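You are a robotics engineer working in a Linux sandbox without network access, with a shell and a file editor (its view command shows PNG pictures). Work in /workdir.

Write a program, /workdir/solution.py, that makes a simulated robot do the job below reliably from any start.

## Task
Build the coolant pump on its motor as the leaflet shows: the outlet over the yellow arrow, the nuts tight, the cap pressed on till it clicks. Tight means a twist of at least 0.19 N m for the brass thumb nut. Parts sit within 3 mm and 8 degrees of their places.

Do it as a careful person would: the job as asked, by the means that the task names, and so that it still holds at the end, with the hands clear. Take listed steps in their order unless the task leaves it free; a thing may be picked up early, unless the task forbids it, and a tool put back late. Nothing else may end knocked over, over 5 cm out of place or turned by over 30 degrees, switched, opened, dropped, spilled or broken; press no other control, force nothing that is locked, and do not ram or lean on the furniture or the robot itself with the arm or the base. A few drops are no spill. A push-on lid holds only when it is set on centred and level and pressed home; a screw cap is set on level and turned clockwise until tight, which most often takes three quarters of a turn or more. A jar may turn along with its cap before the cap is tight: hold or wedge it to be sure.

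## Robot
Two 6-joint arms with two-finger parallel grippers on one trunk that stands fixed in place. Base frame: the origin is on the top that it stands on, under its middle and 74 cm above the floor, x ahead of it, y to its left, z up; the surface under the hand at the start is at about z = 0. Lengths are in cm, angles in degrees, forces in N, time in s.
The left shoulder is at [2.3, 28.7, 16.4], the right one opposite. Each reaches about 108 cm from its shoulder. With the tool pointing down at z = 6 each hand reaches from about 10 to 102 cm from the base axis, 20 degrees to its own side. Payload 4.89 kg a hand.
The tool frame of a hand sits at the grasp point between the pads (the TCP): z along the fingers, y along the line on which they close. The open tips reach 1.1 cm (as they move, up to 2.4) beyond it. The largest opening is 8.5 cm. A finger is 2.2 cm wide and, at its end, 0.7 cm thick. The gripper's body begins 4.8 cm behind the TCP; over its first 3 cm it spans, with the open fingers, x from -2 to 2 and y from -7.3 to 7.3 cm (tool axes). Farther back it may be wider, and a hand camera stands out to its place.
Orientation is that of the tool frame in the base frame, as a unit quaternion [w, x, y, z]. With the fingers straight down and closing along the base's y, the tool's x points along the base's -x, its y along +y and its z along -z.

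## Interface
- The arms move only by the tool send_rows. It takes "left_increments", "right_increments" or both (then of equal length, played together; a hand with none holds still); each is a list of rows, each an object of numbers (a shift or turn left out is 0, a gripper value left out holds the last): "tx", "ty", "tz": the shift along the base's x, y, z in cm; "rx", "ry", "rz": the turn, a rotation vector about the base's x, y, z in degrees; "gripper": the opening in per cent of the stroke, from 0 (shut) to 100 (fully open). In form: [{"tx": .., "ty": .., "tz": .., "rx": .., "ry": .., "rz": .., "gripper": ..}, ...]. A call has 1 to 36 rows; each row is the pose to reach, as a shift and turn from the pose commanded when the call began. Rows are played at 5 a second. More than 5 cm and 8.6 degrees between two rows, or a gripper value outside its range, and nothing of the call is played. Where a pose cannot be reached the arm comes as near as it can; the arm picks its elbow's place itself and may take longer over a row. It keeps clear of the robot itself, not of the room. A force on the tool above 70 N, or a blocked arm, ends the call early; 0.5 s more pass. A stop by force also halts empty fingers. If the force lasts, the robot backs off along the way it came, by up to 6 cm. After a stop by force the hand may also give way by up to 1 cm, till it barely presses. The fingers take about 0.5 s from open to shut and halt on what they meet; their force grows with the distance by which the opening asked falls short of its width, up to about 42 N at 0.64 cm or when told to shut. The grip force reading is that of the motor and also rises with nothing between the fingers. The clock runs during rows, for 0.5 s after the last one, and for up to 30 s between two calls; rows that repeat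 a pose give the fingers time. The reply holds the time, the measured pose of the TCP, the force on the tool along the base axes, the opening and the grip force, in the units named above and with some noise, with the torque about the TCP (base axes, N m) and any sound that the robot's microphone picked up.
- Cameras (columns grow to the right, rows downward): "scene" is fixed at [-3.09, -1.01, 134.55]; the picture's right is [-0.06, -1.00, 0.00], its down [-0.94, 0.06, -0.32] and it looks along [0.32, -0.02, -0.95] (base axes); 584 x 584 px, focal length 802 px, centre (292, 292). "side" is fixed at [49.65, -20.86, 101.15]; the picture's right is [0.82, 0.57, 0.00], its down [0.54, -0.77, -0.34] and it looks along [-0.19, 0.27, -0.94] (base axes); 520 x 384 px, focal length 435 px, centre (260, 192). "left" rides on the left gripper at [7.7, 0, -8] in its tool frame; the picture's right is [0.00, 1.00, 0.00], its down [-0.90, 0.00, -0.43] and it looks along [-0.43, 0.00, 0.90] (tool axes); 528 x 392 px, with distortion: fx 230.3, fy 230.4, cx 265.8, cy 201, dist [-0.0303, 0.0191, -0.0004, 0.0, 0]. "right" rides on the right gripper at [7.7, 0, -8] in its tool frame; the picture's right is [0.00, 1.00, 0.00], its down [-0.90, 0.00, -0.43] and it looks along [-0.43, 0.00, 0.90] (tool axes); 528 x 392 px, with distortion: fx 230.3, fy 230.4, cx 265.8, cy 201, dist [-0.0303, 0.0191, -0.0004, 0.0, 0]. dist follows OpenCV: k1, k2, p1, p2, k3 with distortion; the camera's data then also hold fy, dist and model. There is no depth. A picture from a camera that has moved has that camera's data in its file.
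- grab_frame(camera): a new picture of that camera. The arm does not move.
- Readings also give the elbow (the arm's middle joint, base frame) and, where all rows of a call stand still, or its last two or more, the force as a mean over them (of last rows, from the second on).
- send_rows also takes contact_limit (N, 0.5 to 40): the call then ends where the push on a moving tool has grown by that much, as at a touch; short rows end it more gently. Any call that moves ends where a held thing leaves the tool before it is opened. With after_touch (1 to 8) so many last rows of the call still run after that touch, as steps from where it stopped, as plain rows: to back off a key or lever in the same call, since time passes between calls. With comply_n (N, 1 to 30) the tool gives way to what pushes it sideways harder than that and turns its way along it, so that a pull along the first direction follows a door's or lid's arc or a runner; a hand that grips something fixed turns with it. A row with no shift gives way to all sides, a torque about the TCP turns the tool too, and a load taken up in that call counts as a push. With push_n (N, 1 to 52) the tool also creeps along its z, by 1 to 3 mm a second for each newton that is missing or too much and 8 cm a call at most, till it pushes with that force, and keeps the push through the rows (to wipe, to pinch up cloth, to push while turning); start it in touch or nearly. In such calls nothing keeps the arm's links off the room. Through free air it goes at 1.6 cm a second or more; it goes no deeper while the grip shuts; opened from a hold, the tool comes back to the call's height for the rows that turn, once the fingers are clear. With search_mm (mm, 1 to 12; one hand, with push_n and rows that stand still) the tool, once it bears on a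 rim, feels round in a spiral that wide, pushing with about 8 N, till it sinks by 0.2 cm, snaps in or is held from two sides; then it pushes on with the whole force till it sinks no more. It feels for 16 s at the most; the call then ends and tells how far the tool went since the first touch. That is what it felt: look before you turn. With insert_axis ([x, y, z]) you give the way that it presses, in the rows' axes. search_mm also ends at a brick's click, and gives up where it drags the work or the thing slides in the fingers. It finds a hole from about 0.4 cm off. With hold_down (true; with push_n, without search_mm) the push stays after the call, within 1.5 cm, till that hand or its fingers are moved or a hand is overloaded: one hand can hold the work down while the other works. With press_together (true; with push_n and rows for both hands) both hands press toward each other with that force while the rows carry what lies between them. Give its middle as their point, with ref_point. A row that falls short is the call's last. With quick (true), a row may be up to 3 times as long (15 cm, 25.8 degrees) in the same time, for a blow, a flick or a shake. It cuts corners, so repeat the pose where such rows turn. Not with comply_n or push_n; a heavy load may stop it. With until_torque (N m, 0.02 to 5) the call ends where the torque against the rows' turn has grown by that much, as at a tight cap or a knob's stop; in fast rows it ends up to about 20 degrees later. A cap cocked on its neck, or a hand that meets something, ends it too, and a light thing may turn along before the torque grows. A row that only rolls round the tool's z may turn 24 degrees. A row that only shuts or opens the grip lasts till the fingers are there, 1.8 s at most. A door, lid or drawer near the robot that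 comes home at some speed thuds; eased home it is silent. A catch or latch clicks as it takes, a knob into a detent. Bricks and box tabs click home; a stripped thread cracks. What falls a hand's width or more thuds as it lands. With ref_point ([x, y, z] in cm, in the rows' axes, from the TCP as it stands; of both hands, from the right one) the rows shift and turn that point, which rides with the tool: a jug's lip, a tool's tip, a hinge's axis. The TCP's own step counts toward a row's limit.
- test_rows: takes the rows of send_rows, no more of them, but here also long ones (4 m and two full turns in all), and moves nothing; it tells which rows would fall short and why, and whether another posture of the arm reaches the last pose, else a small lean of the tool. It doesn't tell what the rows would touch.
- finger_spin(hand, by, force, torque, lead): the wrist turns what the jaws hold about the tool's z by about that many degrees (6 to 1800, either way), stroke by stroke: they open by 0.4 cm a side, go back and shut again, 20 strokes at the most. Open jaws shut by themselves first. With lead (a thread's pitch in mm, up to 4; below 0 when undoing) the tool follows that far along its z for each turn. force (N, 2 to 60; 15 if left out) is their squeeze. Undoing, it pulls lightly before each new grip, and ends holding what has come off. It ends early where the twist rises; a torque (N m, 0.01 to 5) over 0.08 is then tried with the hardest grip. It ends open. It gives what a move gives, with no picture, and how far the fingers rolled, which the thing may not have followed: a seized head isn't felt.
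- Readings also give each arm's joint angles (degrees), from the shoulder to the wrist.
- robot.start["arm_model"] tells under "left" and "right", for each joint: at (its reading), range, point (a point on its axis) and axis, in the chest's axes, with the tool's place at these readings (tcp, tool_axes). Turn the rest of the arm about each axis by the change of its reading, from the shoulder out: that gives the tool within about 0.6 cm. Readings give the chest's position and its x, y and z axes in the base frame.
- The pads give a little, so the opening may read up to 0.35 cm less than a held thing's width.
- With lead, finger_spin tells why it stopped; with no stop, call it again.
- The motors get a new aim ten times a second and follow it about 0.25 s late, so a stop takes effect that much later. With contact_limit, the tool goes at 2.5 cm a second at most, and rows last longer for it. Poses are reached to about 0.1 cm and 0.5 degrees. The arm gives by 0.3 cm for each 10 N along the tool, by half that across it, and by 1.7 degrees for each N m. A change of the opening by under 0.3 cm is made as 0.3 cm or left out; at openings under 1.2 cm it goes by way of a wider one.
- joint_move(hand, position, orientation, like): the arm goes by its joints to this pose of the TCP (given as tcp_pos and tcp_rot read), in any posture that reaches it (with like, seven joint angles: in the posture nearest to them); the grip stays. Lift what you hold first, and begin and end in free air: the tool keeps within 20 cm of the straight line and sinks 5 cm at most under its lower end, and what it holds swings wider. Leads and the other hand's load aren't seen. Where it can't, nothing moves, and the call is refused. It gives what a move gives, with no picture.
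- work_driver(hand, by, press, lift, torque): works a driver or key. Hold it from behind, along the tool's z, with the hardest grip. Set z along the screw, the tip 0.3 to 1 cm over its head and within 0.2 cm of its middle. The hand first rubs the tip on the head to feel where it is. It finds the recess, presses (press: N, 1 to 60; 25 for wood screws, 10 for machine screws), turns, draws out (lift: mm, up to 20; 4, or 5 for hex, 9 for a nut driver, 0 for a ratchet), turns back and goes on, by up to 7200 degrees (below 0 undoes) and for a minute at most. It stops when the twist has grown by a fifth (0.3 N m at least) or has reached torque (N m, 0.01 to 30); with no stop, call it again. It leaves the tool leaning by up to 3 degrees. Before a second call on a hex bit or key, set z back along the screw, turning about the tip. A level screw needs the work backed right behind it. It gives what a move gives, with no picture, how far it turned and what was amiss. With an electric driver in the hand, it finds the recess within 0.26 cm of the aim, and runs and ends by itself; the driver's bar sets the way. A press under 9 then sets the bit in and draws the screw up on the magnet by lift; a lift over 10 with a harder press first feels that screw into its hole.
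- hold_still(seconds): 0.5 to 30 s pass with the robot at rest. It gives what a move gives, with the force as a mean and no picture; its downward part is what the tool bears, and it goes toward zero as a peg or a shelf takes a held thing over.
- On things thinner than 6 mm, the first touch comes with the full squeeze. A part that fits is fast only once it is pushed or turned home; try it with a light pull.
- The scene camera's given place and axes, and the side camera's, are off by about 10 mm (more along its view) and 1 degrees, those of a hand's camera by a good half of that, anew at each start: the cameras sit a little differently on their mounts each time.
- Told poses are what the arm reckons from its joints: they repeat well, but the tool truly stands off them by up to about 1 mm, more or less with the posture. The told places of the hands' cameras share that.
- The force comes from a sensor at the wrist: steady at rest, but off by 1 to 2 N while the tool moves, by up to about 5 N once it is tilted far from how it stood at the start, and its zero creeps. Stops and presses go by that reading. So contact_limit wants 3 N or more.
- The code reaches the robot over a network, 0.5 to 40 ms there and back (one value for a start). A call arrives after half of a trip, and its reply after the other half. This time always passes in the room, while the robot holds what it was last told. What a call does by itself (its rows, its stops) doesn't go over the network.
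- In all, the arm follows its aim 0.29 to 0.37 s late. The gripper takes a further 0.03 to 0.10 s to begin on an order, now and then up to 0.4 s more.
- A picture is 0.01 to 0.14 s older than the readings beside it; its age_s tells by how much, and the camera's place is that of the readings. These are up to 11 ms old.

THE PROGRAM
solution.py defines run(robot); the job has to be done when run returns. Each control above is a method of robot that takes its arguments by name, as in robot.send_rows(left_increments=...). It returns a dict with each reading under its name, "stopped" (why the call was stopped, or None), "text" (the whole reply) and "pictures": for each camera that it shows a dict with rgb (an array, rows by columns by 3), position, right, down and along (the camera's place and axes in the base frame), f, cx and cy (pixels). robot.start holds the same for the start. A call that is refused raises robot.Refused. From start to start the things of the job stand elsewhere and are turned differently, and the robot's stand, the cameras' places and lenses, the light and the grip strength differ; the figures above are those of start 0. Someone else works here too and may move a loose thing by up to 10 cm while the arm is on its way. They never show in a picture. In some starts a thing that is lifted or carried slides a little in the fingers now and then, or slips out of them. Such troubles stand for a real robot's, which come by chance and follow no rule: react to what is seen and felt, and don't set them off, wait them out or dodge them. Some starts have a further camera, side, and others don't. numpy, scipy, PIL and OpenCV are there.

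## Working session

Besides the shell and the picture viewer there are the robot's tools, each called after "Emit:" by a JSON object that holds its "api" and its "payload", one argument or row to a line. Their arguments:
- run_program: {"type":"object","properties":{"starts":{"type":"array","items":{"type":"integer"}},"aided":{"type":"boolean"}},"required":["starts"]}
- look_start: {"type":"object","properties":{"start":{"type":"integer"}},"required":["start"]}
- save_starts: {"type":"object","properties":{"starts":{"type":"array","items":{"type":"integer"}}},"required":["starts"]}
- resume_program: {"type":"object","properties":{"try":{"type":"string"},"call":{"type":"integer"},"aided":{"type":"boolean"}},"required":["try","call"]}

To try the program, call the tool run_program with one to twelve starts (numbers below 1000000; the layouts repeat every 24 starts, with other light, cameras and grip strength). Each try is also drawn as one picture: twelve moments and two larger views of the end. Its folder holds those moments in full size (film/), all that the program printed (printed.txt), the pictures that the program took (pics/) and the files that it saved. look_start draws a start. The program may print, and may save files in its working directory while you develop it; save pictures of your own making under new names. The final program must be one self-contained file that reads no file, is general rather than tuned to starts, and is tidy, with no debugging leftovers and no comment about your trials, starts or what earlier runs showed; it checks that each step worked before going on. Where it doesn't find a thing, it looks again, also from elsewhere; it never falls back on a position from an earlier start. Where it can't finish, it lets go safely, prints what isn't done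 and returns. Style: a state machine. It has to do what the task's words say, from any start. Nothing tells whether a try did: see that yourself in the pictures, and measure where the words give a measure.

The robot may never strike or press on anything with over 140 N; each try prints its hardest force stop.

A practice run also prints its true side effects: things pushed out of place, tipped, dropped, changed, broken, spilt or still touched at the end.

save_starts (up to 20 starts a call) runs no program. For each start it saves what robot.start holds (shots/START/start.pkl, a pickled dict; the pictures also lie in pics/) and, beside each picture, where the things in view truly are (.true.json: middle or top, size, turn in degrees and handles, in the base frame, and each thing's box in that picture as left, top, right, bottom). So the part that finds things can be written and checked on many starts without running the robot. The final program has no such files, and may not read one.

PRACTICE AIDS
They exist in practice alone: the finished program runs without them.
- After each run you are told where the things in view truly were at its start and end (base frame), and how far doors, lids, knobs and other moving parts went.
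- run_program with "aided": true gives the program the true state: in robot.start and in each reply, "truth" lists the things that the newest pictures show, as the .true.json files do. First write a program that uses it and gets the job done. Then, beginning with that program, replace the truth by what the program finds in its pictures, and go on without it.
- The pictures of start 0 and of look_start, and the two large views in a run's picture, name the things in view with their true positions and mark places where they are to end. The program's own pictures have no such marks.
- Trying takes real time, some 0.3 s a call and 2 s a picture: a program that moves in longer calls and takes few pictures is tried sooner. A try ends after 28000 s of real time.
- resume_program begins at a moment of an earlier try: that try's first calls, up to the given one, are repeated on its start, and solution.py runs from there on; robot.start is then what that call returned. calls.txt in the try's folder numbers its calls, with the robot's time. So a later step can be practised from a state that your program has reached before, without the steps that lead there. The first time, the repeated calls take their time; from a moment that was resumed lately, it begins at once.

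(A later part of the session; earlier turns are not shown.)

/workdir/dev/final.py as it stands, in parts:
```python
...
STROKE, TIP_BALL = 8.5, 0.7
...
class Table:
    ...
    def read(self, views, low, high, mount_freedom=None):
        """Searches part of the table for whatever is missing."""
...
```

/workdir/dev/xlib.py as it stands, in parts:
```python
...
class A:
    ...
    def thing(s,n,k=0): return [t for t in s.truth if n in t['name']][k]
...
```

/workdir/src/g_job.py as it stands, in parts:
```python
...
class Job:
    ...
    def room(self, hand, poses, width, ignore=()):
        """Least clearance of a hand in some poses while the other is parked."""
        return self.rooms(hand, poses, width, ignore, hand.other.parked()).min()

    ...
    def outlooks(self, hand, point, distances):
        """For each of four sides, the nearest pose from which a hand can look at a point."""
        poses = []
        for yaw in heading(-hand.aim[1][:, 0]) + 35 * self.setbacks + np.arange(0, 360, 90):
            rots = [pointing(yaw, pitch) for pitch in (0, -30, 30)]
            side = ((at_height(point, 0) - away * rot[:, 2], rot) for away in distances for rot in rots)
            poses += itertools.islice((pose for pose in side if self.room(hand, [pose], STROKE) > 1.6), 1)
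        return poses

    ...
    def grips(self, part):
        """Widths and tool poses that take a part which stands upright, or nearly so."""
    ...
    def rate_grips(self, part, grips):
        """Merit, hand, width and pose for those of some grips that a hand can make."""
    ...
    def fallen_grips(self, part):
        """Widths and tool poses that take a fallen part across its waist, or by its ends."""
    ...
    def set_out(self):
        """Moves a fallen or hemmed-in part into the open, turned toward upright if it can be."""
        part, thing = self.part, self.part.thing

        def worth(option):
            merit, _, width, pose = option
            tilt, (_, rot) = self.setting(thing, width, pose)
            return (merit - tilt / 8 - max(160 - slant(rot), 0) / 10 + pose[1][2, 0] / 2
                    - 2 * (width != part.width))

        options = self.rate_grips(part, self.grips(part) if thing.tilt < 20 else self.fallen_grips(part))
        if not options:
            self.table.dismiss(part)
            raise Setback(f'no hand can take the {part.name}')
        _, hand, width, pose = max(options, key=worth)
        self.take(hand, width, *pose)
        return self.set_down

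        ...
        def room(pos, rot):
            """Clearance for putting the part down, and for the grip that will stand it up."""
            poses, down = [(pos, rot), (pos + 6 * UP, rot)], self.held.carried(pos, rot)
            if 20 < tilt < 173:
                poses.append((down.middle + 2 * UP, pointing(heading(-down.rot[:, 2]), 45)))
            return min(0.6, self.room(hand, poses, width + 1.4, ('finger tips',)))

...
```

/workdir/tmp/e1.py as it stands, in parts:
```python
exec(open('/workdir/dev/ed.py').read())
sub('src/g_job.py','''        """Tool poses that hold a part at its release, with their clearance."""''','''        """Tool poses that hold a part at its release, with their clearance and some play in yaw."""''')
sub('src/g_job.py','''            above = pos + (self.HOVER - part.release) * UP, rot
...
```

```bash
cd /workdir; python3 - <<'E'
p='src/g_job.py'
s=open(p).read()
s=s.replace("""            poses += itertools.islice((pose for pose in side if self.room(hand, [pose], STROKE) > 1.6), 1)
""","""            clear = (pose for pose in side if self.room(hand, [pose], STROKE) > 1.6)
            poses += itertools.islice(clear, 1)
""")
s=s.replace("""        options = self.rate_grips(part, self.grips(part) if thing.tilt < 20 else self.fallen_grips(part))
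""","""        grips = self.grips if thing.tilt < 20 else self.fallen_grips
        options = self.rate_grips(part, grips(part))
""")
open(p,'w').write(s)
E
sh dev/build.sh; cp dev/final.py solution.py; python3 -c "import ast;ast.parse(open('solution.py').read())"; grep -n "note(\|dbg\|DEV\|open(\|truth" solution.py; wc -l solution.py; cp -r src tmp/src_038; cp solution.py tmp/final_038.py; cat tmp/dry.py | head -40; du -sh runs; df -h /workdir | tail -1
```

```text
2062 solution.py
"""Planning only: are there grips, turning spans and holds in every layout?"""
import sys; sys.path.insert(0,'/workdir/dev')
from offline import *
def make(s,dyaw=0,shift=(0,0,0)):
    job=Job(Fake(pickle.load(open(f'/workdir/shots/{s}/start.pkl','rb')))); t=job.table
    def th(n,shape): return [Thing(shape,p,turn('z',a)) for p,a in truth(s,n)]
    t.pump,=th('motor',MOTOR); t.board=th('board',BOARD)[0]; t.pump.pos=t.pump.pos+shift; t.pump.rot=turn('z',dyaw)@t.pump.rot
    nuts=th('nut',NUT)
    for p in t.parts:
        n=p.name.split()
        if p.shape is NUT: p.thing=nuts.pop() if nuts else None
        elif not p.home: p.thing=next(iter(th(n[0],p.shape)),None)
    for p,a in truth(s,'leaflet')[:1]:
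        yaw=a+90; foot=p@polar(1,yaw)-9.4; mid=p@polar(1,yaw+90); ends=mid-21,mid+21; frame,back=turn('z',yaw).T,foot+19.5
        t.sheet=Solid(np.vstack([corners((foot-.7,back),ends,(0,)),corners((foot+14.6,foot+16.2),ends,(27,))])@frame)
        job.cell.solids['leaflet']=[t.sheet,Solid(corners((back+1,back+40),(-120,120),(0,150))@frame)]
    t.place_board_parts(); return job
if __name__=='__main__':
  no,parts=int(sys.argv[1][0]),int(sys.argv[1][2])
  for s in list(map(int,sys.argv[2:]) if sys.argv[2:] else range(24))[no::parts]:
    job=make(s); t=job.table; out=[]
    for part in t.parts:
        if part.shape is STRAINER:
            out.append('| span '+' '.join(str(max(max(np.bincount(ndimage.label(job.turning_room(h,n,h.other.parked())[1]>.4)[0])[1:],default=0) for h in job.cell.hands)) for n in t.nuts))
            out.append('hold '+' '.join((lambda m:f'{max(m,default=-9):.1f}/{sum(x>.5 for x in m)}')([h[0] for h in job.holds(n)]) for n in t.nuts)+' |')
        if part.thing:
            m=next((m for m,h,w,pose in job.rate_grips(part,job.grips(part)) if any(r>.2 for r,_ in job.placings(h,part,in_hand(part.thing,pose)))),None)
            out.append('X' if m is None else f'{m:.0f}')
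        else: out.append('?')
        part.thing=None; part.home=None; job.advance(part,FITTED)
    print(s,*out,flush=True)
12G	runs
/dev/vda        252G   14G   69G  17% /
```

```bash
cd /workdir; (timeout 500 python3 tmp/dry.py 0/2 > tmp/dry0.txt 2>&1 & timeout 500 python3 tmp/dry.py 1/2 > tmp/dry1.txt 2>&1; wait); cat tmp/dry0.txt tmp/dry1.txt | sort -n
```

```text
0 2 2 2 2 2 2 2 2 2 2 | span 22 23 22 hold 1.8/9 1.8/7 1.8/3 | 2 2
1 2 2 2 1 2 2 2 2 2 1 | span 22 23 23 hold 1.8/1 1.8/7 1.8/3 | 2 2
2 2 2 2 2 2 2 2 2 2 2 | span 23 22 23 hold 1.8/11 1.8/9 1.8/1 | 2 2
3 1 2 2 2 2 2 2 2 2 2 | span 23 23 23 hold 1.8/2 1.8/1 1.8/12 | 2 2
4 2 2 2 1 2 2 2 2 2 2 | span 22 23 22 hold 1.8/1 1.8/1 1.8/19 | 2 2
5 2 2 2 2 2 2 2 2 2 2 | span 23 23 22 hold 1.8/3 1.8/3 1.8/8 | 2 2
6 2 2 2 2 2 2 2 2 2 2 | span 23 23 23 hold 1.8/1 1.8/3 1.8/3 | 1 2
7 2 2 2 1 2 2 2 2 2 2 | span 22 22 23 hold 1.8/3 1.8/9 1.8/16 | 2 2
8 2 2 2 2 1 2 2 2 2 2 | span 23 22 23 hold 1.8/15 1.8/3 1.8/1 | 2 2
9 2 2 2 2 2 2 2 2 2 2 | span 22 22 23 hold 1.8/2 1.8/6 1.8/2 | 2 2
10 2 2 2 2 2 2 2 2 2 2 | span 22 23 22 hold 1.8/3 1.8/1 1.8/6 | 2 2
11 2 2 2 2 2 2 2 2 2 2 | span 23 23 22 hold 1.8/3 1.8/7 1.8/1 | 2 2
12 2 2 2 2 2 2 2 2 2 2 | span 23 22 22 hold 1.8/1 1.8/11 1.8/5 | 2 2
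13 2 2 2 1 2 2 2 2 2 2 | span 23 23 23 hold 1.8/11 1.8/12 1.8/5 | 2 2
14 2 2 2 2 2 2 2 2 2 2 | span 23 22 18 hold 1.8/3 1.8/3 1.8/12 | 2 2
15 2 2 2 2 2 2 2 2 2 2 | span 23 22 23 hold 1.8/1 1.8/1 1.8/8 | 2 2
16 2 2 2 1 2 2 2 1 2 2 | span 23 23 22 hold 1.8/1 1.8/1 1.8/9 | 2 2
17 1 2 2 2 2 2 2 2 2 1 | span 23 22 22 hold 1.8/1 1.8/18 1.8/13 | 2 2
18 2 2 2 1 0 2 2 2 2 2 | span 22 23 23 hold 1.8/3 1.8/5 1.8/3 | 2 2
19 2 2 2 2 2 2 2 2 2 2 | span 23 22 23 hold 1.8/1 1.8/3 1.8/7 | 2 2
20 2 2 2 2 2 2 2 2 2 2 | span 23 22 23 hold 1.5/46 1.5/56 1.5/76 | 2 1
21 2 2 2 2 2 2 2 2 2 2 | span 22 23 9 hold 1.5/14 -0.1/0 1.3/7 | 2 2
22 2 2 2 2 2 2 2 2 2 2 | span 23 23 23 hold 1.8/3 1.8/3 1.8/7 | 2 2
23 1 2 2 2 0 2 2 2 2 2 | span 23 22 22 hold 1.8/25 1.8/1 1.8/1 | 2 2
```

Emit:
{"api": "run_program", "payload": {
  "starts": [120,121,122,123,124,125,126,127]
}}

```text
start 120: the program ran to its end; ended at 904 s after 617 calls; force stops 0; side effects: none; picture: runs/038_start120/film.png
truly, at the start (base frame, cm): pump motor middle [44.3, -22.5, 8.9], turned -116.0 degrees; white rear casing middle [36.2, -8.8, 2.1], turned -138.0 degrees; ceramic spindle middle [30.8, 26.5, 3.4], turned -68.0 degrees; carbon thrust ring middle [30.6, 21.6, 1.7], turned -68.0 degrees; carbon thrust ring middle [34.5, 23.2, 1.7], turned -68.0 degrees; green impeller middle [27.5, -1.5, 1.5], turned 87.0 degrees; red casing seal middle [34.9, 16.3, 1.6], turned -68.0 degrees; black front casing middle [20.2, -16.2, 2.3], turned -163.0 degrees; brass inlet strainer middle [23.0, 5.8, 1.1], turned -51.0 degrees; brass thumb nut middle [44.5, -6.0, 0.8], turned -74.0 degrees; brass thumb nut middle [31.7, -21.7, 0.8], turned 28.0 degrees; brass thumb nut middle [21.8, -29.4, 0.8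], turned -66.0 degrees; orange inlet cap middle [44.9, 0.2, 0.9], turned -149.0 degrees; pump leaflet middle [67.5, 0.9, 13.3], turned -97.0 degrees; pump parts board middle [32.3, 22.8, 1.1], turned -68.0 degrees
truly, at the end (base frame, cm): pump motor middle [43.9, -22.7, 8.9], turned -123.0 degrees; white rear casing middle [43.1, -23.0, 11.5], turned -141.0 degrees; carbon thrust ring middle [43.0, -23.0, 14.4], turned -139.0 degrees; carbon thrust ring middle [43.1, -23.0, 10.9], turned -85.0 degrees; green impeller middle [43.0, -23.0, 12.7], turned -19.0 degrees; red casing seal middle [43.1, -22.9, 13.3], turned -76.0 degrees; black front casing middle [43.8, -24.1, 15.8], turned -124.0 degrees; brass inlet strainer middle [43.2, -23.0, 17.7], turned -85.0 degrees; brass thumb nut middle [46.9, -25.4, 16.8], turned -153.0 degrees; brass thumb nut middle [39.1, -24.9, 16.8], turned 20.0 degrees; brass thumb nut middle [43.4, -18.4, 16.8], turned -65.0 degrees; orange inlet cap middle [43.2, -22.9, 18.2], turned 161.0 degrees; pump leaflet middle [67.5, 0.9, 13.3], turned -97.0 degrees
The pump is built.

start 121: the program ran to its end; ended at 879 s after 601 calls; force stops 0; side effects: none; picture: runs/038_start121/film.png
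truly, at the start (base frame, cm): pump motor middle [23.5, 12.5, 8.9], turned -93.0 degrees; white rear casing middle [22.5, 31.5, 2.1], turned 32.0 degrees; ceramic spindle middle [40.9, 38.3, 3.4], turned -87.0 degrees; carbon thrust ring middle [39.1, 33.7, 1.7], turned -87.0 degrees; carbon thrust ring middle [43.3, 33.9, 1.7], turned -87.0 degrees; green impeller middle [20.4, 45.6, 1.5], turned 177.0 degrees; red casing seal middle [41.4, 27.3, 1.6], turned -87.0 degrees; black front casing middle [23.2, -17.9, 2.3], turned 113.0 degrees; brass inlet strainer middle [51.4, 22.5, 1.1], turned 172.0 degrees; brass thumb nut middle [31.7, 20.2, 0.8], turned 177.0 degrees; brass thumb nut middle [40.8, -20.6, 0.8], turned -53.0 degrees; brass thumb nut middle [24.2, 1.1, 0.8], turned 121.0 degrees; orange inlet cap middle [39.7, 2.0, 0.9], turned 56.0 degrees; pump leaflet middle [69.6, 7.0, 13.3], turned -94.0 degrees; pump parts board middle [41.1, 34.3, 1.1], turned -87.0 degrees
truly, at the end (base frame, cm): pump motor middle [23.8, 12.2, 8.9], turned -96.0 degrees; white rear casing middle [23.2, 11.7, 11.5], turned -32.0 degrees; carbon thrust ring middle [23.2, 11.8, 14.4], turned -45.0 degrees; carbon thrust ring middle [23.2, 11.8, 10.9], turned -116.0 degrees; green impeller middle [23.2, 11.7, 12.7], turned -168.0 degrees; red casing seal middle [23.2, 11.7, 13.3], turned -49.0 degrees; black front casing middle [24.3, 11.0, 15.8], turned -96.0 degrees; brass inlet strainer middle [23.2, 11.7, 17.7], turned -150.0 degrees; brass thumb nut middle [20.6, 8.0, 16.8], turned 159.0 degrees; brass thumb nut middle [27.7, 11.3, 16.8], turned -70.0 degrees; brass thumb nut middle [21.4, 15.8, 16.8], turned 126.0 degrees; orange inlet cap middle [23.2, 11.8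, 18.2], turned 67.0 degrees; pump parts board middle [41.1, 34.3, 1.1], turned -87.0 degrees
The pump is built.

start 122: the program ran to its end; ended at 859 s after 659 calls; force stops 0; side effects: none; picture: runs/038_start122/film.png
truly, at the start (base frame, cm): pump motor middle [18.7, 8.9, 8.9], turned -19.0 degrees; white rear casing middle [23.1, 39.5, 2.1], turned 3.0 degrees; ceramic spindle middle [33.0, 30.5, 3.4], turned -91.0 degrees; carbon thrust ring middle [30.9, 26.0, 1.7], turned -91.0 degrees; carbon thrust ring middle [35.1, 26.0, 1.7], turned -91.0 degrees; green impeller middle [23.2, 29.4, 1.5], turned -63.0 degrees; red casing seal middle [32.9, 19.5, 1.6], turned -91.0 degrees; black front casing middle [37.6, -14.3, 2.3], turned 79.0 degrees; brass inlet strainer middle [45.5, 23.6, 1.1], turned -72.0 degrees; brass thumb nut middle [45.6, -29.9, 0.8], turned 76.0 degrees; brass thumb nut middle [14.3, -16.2, 0.8], turned 161.0 degrees; brass thumb nut middle [32.2, 4.4, 0.8], turned -179.0 degrees; orange inlet cap middle [19.9, -23.8, 0.9], turned -117.0 degrees; pump leaflet middle [61.6, 6.4, 13.3], turned -87.0 degrees
truly, at the end (base frame, cm): pump motor middle [18.8, 8.9, 8.9], turned -22.0 degrees; white rear casing middle [19.2, 8.3, 11.5], turned -48.0 degrees; green impeller middle [19.1, 8.4, 12.7], turned -66.0 degrees; red casing seal middle [19.2, 8.3, 13.3], turned -81.0 degrees; black front casing middle [20.1, 9.1, 15.8], turned -22.0 degrees; brass inlet strainer middle [19.2, 8.3, 17.7], turned -125.0 degrees; brass thumb nut middle [20.8, 12.4, 16.8], turned 101.0 degrees; brass thumb nut middle [14.7, 7.6, 16.8], turned 169.0 degrees; brass thumb nut middle [22.0, 4.7, 16.8], turned 170.0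 degrees; orange inlet cap middle [19.1, 8.3, 18.2], turned -65.0 degrees; pump parts board middle [32.9, 26.5, 1.1], turned -91.0 degrees
The pump is built.

start 123: the program ran to its end; ended at 922 s after 656 calls; force stops 0; side effects: none; picture: runs/038_start123/film.png
truly, at the start (base frame, cm): pump motor middle [29.1, 15.6, 8.9], turned 78.0 degrees; white rear casing middle [8.4, 28.3, 2.1], turned 88.0 degrees; ceramic spindle middle [36.1, 43.1, 3.4], turned -87.0 degrees; carbon thrust ring middle [34.3, 38.5, 1.7], turned -87.0 degrees; carbon thrust ring middle [38.5, 38.7, 1.7], turned -87.0 degrees; green impeller middle [27.6, 43.7, 1.5], turned -109.0 degrees; red casing seal middle [36.6, 32.1, 1.6], turned -87.0 degrees; black front casing middle [9.5, -13.3, 2.3], turned -166.0 degrees; brass inlet strainer middle [41.4, 18.9, 1.1], turned 56.0 degrees; brass thumb nut middle [29.4, 4.9, 0.8], turned 108.0 degrees; brass thumb nut middle [48.7, 3.7, 0.8], turned 47.0 degrees; brass thumb nut middle [47.0, -13.5, 0.8], turned -51.0 degrees; orange inlet cap middle [33.9, -21.7, 0.9], turned -162.0 degrees; pump leaflet middle [63.2, 4.6, 13.3], turned -93.0 degrees; pump parts board middle [36.3, 39.1, 1.1], turned -87.0 degrees
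truly, at the end (base frame, cm): pump motor middle [29.2, 15.6, 8.9], turned 78.0 degrees; white rear casing middle [29.9, 16.0, 11.5], turned 121.0 degrees; carbon thrust ring middle [29.9, 16.0, 14.4], turned -178.0 degrees; carbon thrust ring middle [29.8, 16.0, 10.9], turned -64.0 degrees; green impeller middle [29.9, 16.0, 12.7], turned -168.0 degrees; red casing seal middle [29.8, 16.0, 13.3], turned -149.0 degrees; black front casing middle [28.8, 16.8, 15.8], turned 78.0 degrees; brass inlet strainer middle [29.8, 16.0, 17.7], turned 61.0 degrees; brass thumb nut middle [32.8, 19.4, 16.8], turned 125.0 degrees; brass thumb nut middle [25.4, 17.0, 16.8], turned 23.0 degrees; brass thumb nut middle [31.2, 11.8, 16.8], turned -36.0 degrees; orange inlet cap middle [29.8, 16.0, 18.2], turned 154.0 degrees; pump parts board middle [36.3, 39.1, 1.1], turned -87.0 degrees; pump leaflet middle [63.2, 4.6, 13.3], turned -93.0 degrees
Setback: the thumb nut 3 is not between the fingers.
The pump is built.

start 124: the program ran to its end; ended at 945 s after 653 calls; force stops 0; side effects: none; picture: runs/038_start124/film.png
truly, at the start (base frame, cm): pump motor middle [34.4, -21.9, 8.9], turned 14.0 degrees; white rear casing middle [22.5, -9.2, 2.1], turned 67.0 degrees; ceramic spindle middle [14.1, 13.2, 3.4], turned -29.0 degrees; carbon thrust ring middle [17.0, 9.3, 1.7], turned -29.0 degrees; carbon thrust ring middle [19.1, 13.0, 1.7], turned -29.0 degrees; green impeller middle [-5.1, 11.3, 1.5], turned -2.0 degrees; red casing seal middle [23.7, 7.9, 1.6], turned -29.0 degrees; black front casing middle [13.8, -29.3, 2.3], turned 56.0 degrees; brass inlet strainer middle [30.0, -1.7, 1.1], turned -178.0 degrees; brass thumb nut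 middle [49.8, -42.7, 0.8], turned 159.0 degrees; brass thumb nut middle [8.9, -10.5, 0.8], turned -47.0 degrees; brass thumb nut middle [45.3, -13.0, 0.8], turned 64.0 degrees; orange inlet cap middle [59.2, -35.4, 0.9], turned -56.0 degrees; pump leaflet middle [55.3, 2.1, 13.3], turned -42.0 degrees; pump parts board middle [17.6, 11.3, 1.1], turned -29.0 degrees
truly, at the end (base frame, cm): pump motor middle [35.2, -22.1, 8.9], turned 19.0 degrees; white rear casing middle [36.0, -22.4, 11.5], turned 70.0 degrees; ceramic spindle middle [36.0, -22.4, 12.7], turned -86.0 degrees; carbon thrust ring middle [36.0, -22.4, 14.4], turned -116.0 degrees; carbon thrust ring middle [36.0, -22.4, 10.9], turned -62.0 degrees; green impeller middle [36.0, -22.4, 12.7], turned -116.0 degrees; red casing seal middle [36.0, -22.4, 13.3], turned -53.0 degrees; black front casing middle [36.2, -21.1, 15.8], turned 19.0 degrees; brass inlet strainer middle [36.0, -22.4, 17.7], turned 81.0 degrees; brass thumb nut middle [40.4, -23.2, 16.8], turned -171.0 degrees; brass thumb nut middle [33.0, -25.8, 16.8], turned -28.0 degrees; brass thumb nut middle [34.5, -18.1, 16.8], turned -3.0 degrees; orange inlet cap middle [35.9, -22.4, 18.2], turned -81.0 degrees; pump leaflet middle [55.3, 2.1, 13.3], turned -42.0 degrees
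The pump is built.

start 125: the program ran to its end; ended at 867 s after 648 calls; force stops 0; side effects: none; picture: runs/038_start125/film.png
truly, at the start (base frame, cm): pump motor middle [18.6, -0.3, 8.9], turned 49.0 degrees; white rear casing middle [42.9, -13.4, 2.1], turned 122.0 degrees; ceramic spindle middle [33.0, 19.4, 3.4], turned -82.0 degrees; carbon thrust ring middle [31.7, 14.7, 1.7], turned -82.0 degrees; carbon thrust ring middle [35.8, 15.2, 1.7], turned -82.0 degrees; green impeller middle [43.9, 38.0, 1.5], turned -178.0 degrees; red casing seal middle [34.5, 8.5, 1.6], turned -82.0 degrees; black front casing middle [16.6, -17.2, 2.3], turned 91.0 degrees; brass inlet strainer middle [52.8, 25.4, 1.1], turned -39.0 degrees; brass thumb nut middle [34.9, -4.6, 0.8], turned -79.0 degrees; brass thumb nut middle [28.6, -39.2, 0.8], turned 4.0 degrees; brass thumb nut middle [41.8, 0.8, 0.8], turned -174.0 degrees; orange inlet cap middle [43.2, -24.2, 0.9], turned -29.0 degrees; pump leaflet middle [62.7, -2.8, 13.3], turned -92.0 degrees; pump parts board middle [33.6, 15.4, 1.1], turned -82.0 degrees
truly, at the end (base frame, cm): pump motor middle [18.8, -0.5, 8.9], turned 49.0 degrees; white rear casing middle [19.6, -0.4, 11.5], turned 126.0 degrees; ceramic spindle middle [19.6, -0.3, 12.7], turned -140.0 degrees; carbon thrust ring middle [19.6, -0.4, 14.4], turned -100.0 degrees; carbon thrust ring middle [19.6, -0.3, 10.9], turned -35.0 degrees; green impeller middle [19.6, -0.3, 12.7], turned -177.0 degrees; red casing seal middle [19.5, -0.4, 13.3], turned -72.0 degrees; black front casing middle [19.1, 0.8, 15.8], turned 49.0 degrees; brass inlet strainer middle [19.5, -0.4, 17.7], turned -59.0 degrees; brass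 thumb nut middle [23.8, 1.1, 16.8], turned -100.0 degrees; brass thumb nut middle [18.7, -4.8, 16.8], turned 5.0 degrees; brass thumb nut middle [16.2, 2.6, 16.8], turned 168.0 degrees; orange inlet cap middle [19.5, -0.4, 18.2], turned 19.0 degrees; pump parts board middle [33.6, 15.4, 1.1], turned -82.0 degrees
The pump is built.

start 126: the program ran to its end; ended at 1558 s after 1188 calls; force stops 0; side effects: none; picture: runs/038_start126/film.png
truly, at the start (base frame, cm): pump motor middle [21.4, -7.9, 8.9], turned 85.0 degrees; white rear casing middle [39.2, 45.4, 2.1], turned 36.0 degrees; ceramic spindle middle [22.3, 29.8, 3.4], turned -90.0 degrees; carbon thrust ring middle [20.3, 25.3, 1.7], turned -90.0 degrees; carbon thrust ring middle [24.5, 25.3, 1.7], turned -90.0 degrees; green impeller middle [51.3, 23.3, 1.5], turned 171.0 degrees; red casing seal middle [22.3, 18.8, 1.6], turned -90.0 degrees; black front casing middle [15.0, -22.9, 2.3], turned 18.0 degrees; brass inlet strainer middle [7.3, 4.9, 1.1], turned 50.0 degrees; brass thumb nut middle [33.5, -12.2, 0.8], turned 131.0 degrees; brass thumb nut middle [30.0, -37.1, 0.8], turned 41.0 degrees; brass thumb nut middle [35.0, -3.8, 0.8], turned -3.0 degrees; orange inlet cap middle [27.3, -23.5, 0.9], turned -40.0 degrees; pump leaflet middle [62.5, -5.6, 13.3], turned -88.0 degrees
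truly, at the end (base frame, cm): pump motor middle [22.0, -8.5, 8.9], turned 89.0 degrees; white rear casing middle [22.5, -7.9, 11.5], turned -96.0 degrees; carbon thrust ring middle [22.5, -7.9, 10.9], turned -69.0 degrees; green impeller middle [22.5, -7.9, 12.7], turned 63.0 degrees; red casing seal middle [22.5, -7.9, 13.3], turned -143.0 degrees; black front casing middle [21.4, -7.3, 15.8], turned 88.0 degrees; brass inlet strainer middle [22.5, -7.9, 17.7], turned 53.0 degrees; brass thumb nut middle [24.7, -11.9, 16.8], turned 118.0 degrees; brass thumb nut middle [18.0, -7.8, 16.8], turned -2.0 degrees; brass thumb nut middle [24.9, -4.1, 16.8], turned -18.0 degrees; orange inlet cap middle [22.5, -8.0, 18.2], turned -43.0 degrees
Setback: not found: impeller.
Setback: not found: impeller.
Setback: not found: impeller.
Setback: the impeller does not go in.
Setback: the impeller does not go in.
Setback: the impeller does not go in.
Setback: the pump is not where it was.
The pump is built.

start 127: the program ran to its end; ended at 1118 s after 801 calls; force stops 0; side effects: none; picture: runs/038_start127/film.png
truly, at the start (base frame, cm): pump motor middle [20.3, -10.1, 8.9], turned 170.0 degrees; white rear casing middle [6.7, -14.2, 2.1], turned 137.0 degrees; ceramic spindle middle [7.2, 11.5, 3.4], turned -50.0 degrees; carbon thrust ring middle [8.6, 6.8, 1.7], turned -50.0 degrees; carbon thrust ring middle [11.8, 9.5, 1.7], turned -50.0 degrees; green impeller middle [9.8, 25.9, 1.5], turned -3.0 degrees; red casing seal middle [14.3, 3.1, 1.6], turned -50.0 degrees; black front casing middle [14.5, -28.9, 2.3], turned 114.0 degrees; brass inlet strainer middle [28.8, 16.9, 1.1], turned -36.0 degrees; brass thumb nut middle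 [56.3, -22.6, 0.8], turned 91.0 degrees; brass thumb nut middle [33.5, -20.0, 0.8], turned 2.0 degrees; brass thumb nut middle [28.8, -2.0, 0.8], turned -5.0 degrees; orange inlet cap middle [34.1, -6.7, 0.9], turned -15.0 degrees; pump leaflet middle [55.3, 0.7, 13.3], turned -47.0 degrees
truly, at the end (base frame, cm): pump motor middle [21.2, -10.2, 8.9], turned 164.0 degrees; white rear casing middle [20.9, -9.6, 11.5], turned 136.0 degrees; carbon thrust ring middle [20.8, -9.6, 14.4], turned -79.0 degrees; carbon thrust ring middle [20.9, -9.7, 10.9], turned -100.0 degrees; green impeller middle [20.8, -9.7, 12.7], turned 0.0 degrees; red casing seal middle [20.9, -9.7, 13.3], turned -32.0 degrees; black front casing middle [20.0, -10.5, 15.8], turned 163.0 degrees; brass inlet strainer middle [20.8, -9.6, 17.7], turned -6.0 degrees; brass thumb nut middle [19.5, -13.9, 16.8], turned 74.0 degrees; brass thumb nut middle [25.2, -8.5, 16.8], turned 32.0 degrees; brass thumb nut middle [17.7, -6.3, 16.8], turned -12.0 degrees; orange inlet cap middle [20.9, -9.6, 18.2], turned 118.0 degrees; pump parts board middle [9.8, 8.4, 1.1], turned -50.0 degrees; pump leaflet middle [55.3, 0.7, 13.3], turned -47.0 degrees
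Setback: the rear casing is not where it was.
Setback: stopped in row 4 (right hand): the held thing left the tool; the commanded pose is now the measured one.
Setback: stopped in row 5 (left hand): the held thing left the tool; the commanded pose is now the measured one.
The pump is built.
```

View /workdir/runs/038_start126/film.png

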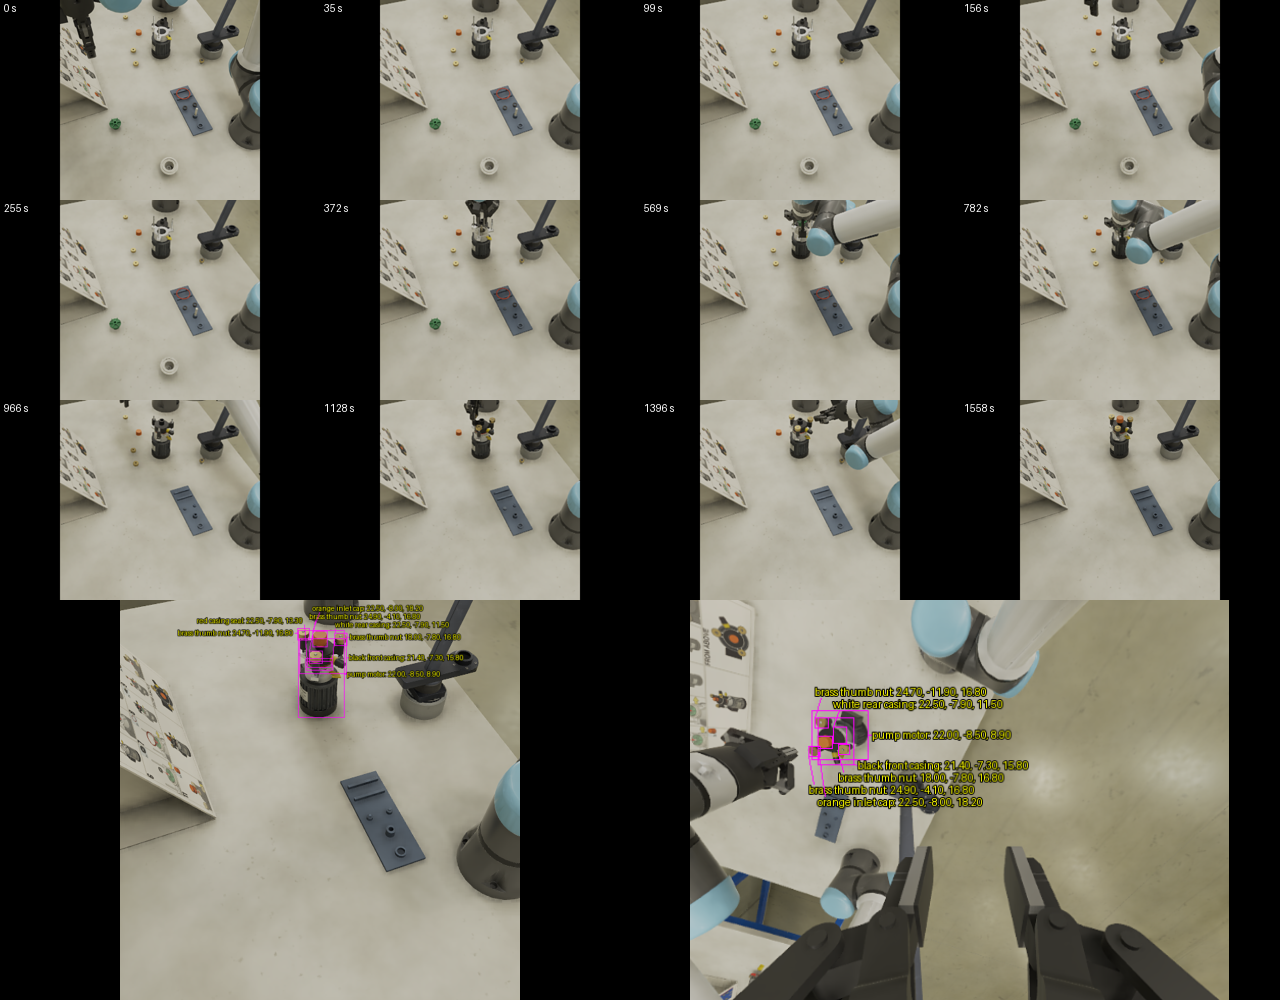

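```bash
cd /workdir; ls runs/038_start126 runs/038_start126/film; ls runs/038_start126/pics | wc -l; ls runs/038_start126/pics | head; head -5 runs/038_start126/calls.txt | cut -c1-300; cat dev/devrun.py; cat dev/wrapper.py; cat tmp/sb.py
```

```text
runs/038_start126:
calls.txt
film
film.png
pics
printed.txt
solution.py

runs/038_start126/film:
00_0s.png
01_35s.png
02_99s.png
03_156s.png
04_255s.png
05_372s.png
06_569s.png
07_782s.png
08_966s.png
09_1128s.png
10_1396s.png
11_1558s.png
402
000_left.json
000_left.png
000_right.json
000_right.png
000_scene.json
000_scene.png
000_side.json
000_side.png
008_left.json
008_left.png
1 0.8 s send_rows
2 1.9 s send_rows
3 1.9 s test_rows
4 7.4 s send_rows
5 7.4 s test_rows
"""Development wrapper: logs, checkpoints, resume."""
import sys,pickle,time,io,traceback,os,glob
import numpy as np
import pump as P
np.set_printoptions(suppress=True,precision=2,linewidth=200)
SH={k:v for k,v in vars(P).items() if isinstance(v,P.Shape)}
SN={id(v):k for k,v in SH.items()}
TN=dict(MOTOR='pump motor',REAR='white rear casing',SPINDLE='ceramic spindle',RING='carbon thrust ring',IMPELLER='green impeller',SEAL='red casing seal',FRONT='black front casing',STRAINER='brass inlet strainer',NUT='brass thumb nut',CAP='orange inlet cap',BOARD='pump parts board')
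class Pk(pickle.Pickler):
    def persistent_id(s,o):
        if isinstance(o,P.Shape) and id(o) in SN: return SN[id(o)]
        if isinstance(o,Spy): return 'robot'
        if isinstance(o,P.View): return 'view'
class Un(pickle.Unpickler):
    robot=None
    def persistent_load(s,k): return s.robot if k=='robot' else None if k=='view' else SH[k]
def f(x):
    if isinstance(x,(float,np.floating)): return f'{x:.2f}'
    if isinstance(x,(list,tuple)): return '['+' '.join(map(f,x))+']'
    if isinstance(x,np.ndarray): return f(x.tolist())
    return str(x)
class Spy:
    def __init__(s,robot):
        s.r=robot; s.start=robot.start; s.Refused=robot.Refused; s.n=0; s.t=0; s.truth=robot.start.get('truth'); s.out=open('log.txt','w',buffering=1); s.t0=time.time()
    def log(s,*a): print(f'{s.n:4d} {s.t:6.1f}',*map(f,a),file=s.out)
    def __getattr__(s,name):
        def call(**k):
            try: r=getattr(s.r,name)(**k)
            finally: s.n+=1
            s.t=r.get('time_s',s.t)
            if r.get('pictures') and r.get('truth'): s.truth=r['truth']
            if name not in('grab_frame','test_rows'):
                h='left' if 'left_increments' in k or k.get('hand')=='left' else 'right' if name!='hold_still' else getattr(s,'last','left'); s.last=h
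                rows=k.get(h+'_increments',[]); o={a:b for a,b in k.items() if 'increments' not in a}
                extra=[l for l in r['text'].splitlines() if any(w in l.lower() for w in('sound','heard','click','thud','crack','micro','short'))]
                s.log('   >',h[0],len(rows),{a:round(b,2) for a,b in rows[-1].items() if abs(b)>.005} if rows else name,o or '',r[h+'_tcp_pos'],'F',r[h+'_ft_force'],'Tz',r[h+'_ft_torque'][2],'w',r[h+'_gripper_width'],'g',r[h+'_grasp_force'],(r['stopped'] or '')[:60],*extra)
                if 'left the' in (r['stopped'] or ''): s.log('TEXT',r['text'].replace('\n',' | '))
            elif name=='test_rows' and 'fall short' in r['text']: s.log('   test',r['text'][:200].replace('\n',' '))
            return r
        return call
    def true(s,shape,pos):
        n=TN.get(SN.get(id(shape),'MOTOR')); T=s.truth['things'] if isinstance(s.truth,dict) else s.truth
        c=[t for t in T or [] if t['name']==n]
        if not c: return ''
        t=min(c,key=lambda t:np.linalg.norm(np.array(t['centre'])-pos)); p=np.array(t['centre'],float); y=t['yaw']
        if n=='pump motor': p-=P.turn('z',y)@[-.65,.55,0]; y+=30
        if 'front' in n: p-=P.turn('z',y)@[.54,1.11,0]; y+=30
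        return f"true {p[0]:.2f} {p[1]:.2f} z{t['foot_top_z']} yaw {y:.0f} tilt {t['tilt']}"
def setup(robot):
    spy=Spy(robot); rec=[]
    fit0,search0,look0=P.fit,P.Plan.search,P.Hand.look
    def fit(things,views,*a,**k):
        before=[t.pos.copy() for t in things]; q=fit0(things,views,*a,**k)
        for t,b,x in zip(things,before,q): spy.log('  fit',SN.get(id(t.shape),'PUMP'),f'{len(views)}v q',x,t.pos,'moved',t.pos-b,'yaw',t.yaw,'tilt',t.tilt,spy.true(t.shape,t.pos))
        if k.get('mount_freedom') is not None: spy.log('  mounts',*[m.error for m in dict.fromkeys(v.mount for v in views)])
        return q
    def search(self,shape,*a,**k):
        r=search0(self,shape,*a,**k); spy.log('  search',SN.get(id(shape),'PUMP'),*[f'{s:.2f}@{t.middle[0]:.1f},{t.middle[1]:.1f}/{t.tilt:.0f}' for s,t in r]); return r
    def look(self):
        v=look0(self); spy.log('  look',self.name)
        d=dict(vars(v)); d.pop('smooth'); d.pop('logs'); d.pop('fingers'); d['mount']=dict(vars(v.mount)); d['truth']=spy.truth
        os.makedirs('views',exist_ok=True); pickle.dump(d,open(f'views/{spy.n:04d}.pkl','wb')); return v
    cm0=P.colour_match
    def cm(t,*a,**k):
        r=cm0(t,*a,**k); spy.log('  colour',SN.get(id(t.shape),'PUMP'),r); return r
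    P.colour_match=cm
    id0=P.Table.identify
    def identify(self,part,views):
        g=part.thing.middle; log=spy.log; shares=[]
        def quiet(*a):
            if a[0]=='  fit': shares.append(f'{a[9]:.0f}:{a[3]:.2f}' if 0 else f'{a[10]:.0f}:{a[3]:.2f}')
        spy.log=quiet
        try: r=id0(self,part,views)
        finally: del spy.log
        t=r and part.thing; spy.log('IDENT',part.name,len(views),'v',*( [t.middle,'low',t.hull()[:,2].min(),'tilt',t.tilt] if t else ['none',g]),'|',spy.true(part.shape,g),'|',*shares); return r
    P.Table.identify=identify
    ff0=P.Table.find_fallen
    def ff(self,plan,part):
        spy.log=lambda *a:None
        try: r=ff0(self,plan,part)
        finally: del spy.log
        spy.log('FALLEN',part.name,self.dbg); return r
    P.Table.find_fallen=ff
    P.fit,P.Plan.search,P.Hand.look=fit,search,look
    P.Job.note=lambda self,*a:spy.log('  note',*a)
    def wrap(name):
        m=getattr(P.Job,name)
        def g(self):
            spy.log('STATE',name,self.part.name if self.part else '',self.hand.name,f'real {time.time()-spy.t0:.0f}')
            os.makedirs('ck',exist_ok=True); Pk(open(f'ck/{spy.n:04d}_{name}.pkl','wb')).dump({k:(v.__name__ if callable(v) else v) for k,v in vars(self).items()})
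            if STOP and STOP(self,name): raise SystemExit
            try: return m(self)
            except P.Setback as e: spy.log('SETBACK',e,'|',spy.true(self.part.shape,self.hand.pose[0]) if self.part else ''); raise
        g.__name__=name; setattr(P.Job,name,g)
    for name in STATES:
        if hasattr(P.Job,name): wrap(name)
    return spy
STATES='survey choose pick place check run_down tighten press_cap search finish give_up recover set_down set_out examine'.split()
STOP=None
def run(robot,resume=None,body=None):
    spy=setup(robot)
    try:
        if resume:
            fn,=glob.glob(f'/workdir/runs/{resume}*.pkl'); u=Un(open(fn,'rb')); u.robot=spy
            job=P.Job.__new__(P.Job); vars(job).update(u.load()); spy.n=int(os.path.basename(fn)[:4])
            if body: body(job,spy)
            else: job.first=getattr(job,os.path.basename(fn)[5:-4]); job.run()
        elif body: body(P.Job(spy),spy)
        else: P.Job(spy).run()
    except SystemExit: pass
    except Exception:
        spy.log(traceback.format_exc()); print(traceback.format_exc().splitlines()[-1])
    spy.log('END',f'real {time.time()-spy.t0:.0f}')
import sys; sys.path.insert(0,'/workdir/dev')
import devrun
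def run(robot): devrun.run(robot)
import sys,re
run,k,before,after=sys.argv[1],int(sys.argv[2]),int(sys.argv[3]),int(sys.argv[4])
L=[l.rstrip() for l in open(f'/workdir/runs/{run}/log.txt') if not re.search(r' (look|colour|TEXT|search [A-Z])',l)]
i=[j for j,l in enumerate(L) if 'SETBACK' in l][k]
def sh(l):
    l=re.sub(r"[{}':]|np.float64|contact_",'',l); l=re.sub(r' +',' ',l); l=re.sub(r'^ ?(\d+) \S+',r'\1',l); l=l.replace('stopped in row','STOP').replace('0.00','0'); return l[:175]
for l in L[i-before:i+1]: print(sh(l))
for l in [l for l in L[i+1:] if re.search('IDENT|FALLEN|SETBACK|STATE (?!choose|recover)',l)][:after]: print('   ',sh(l)[:120])
```

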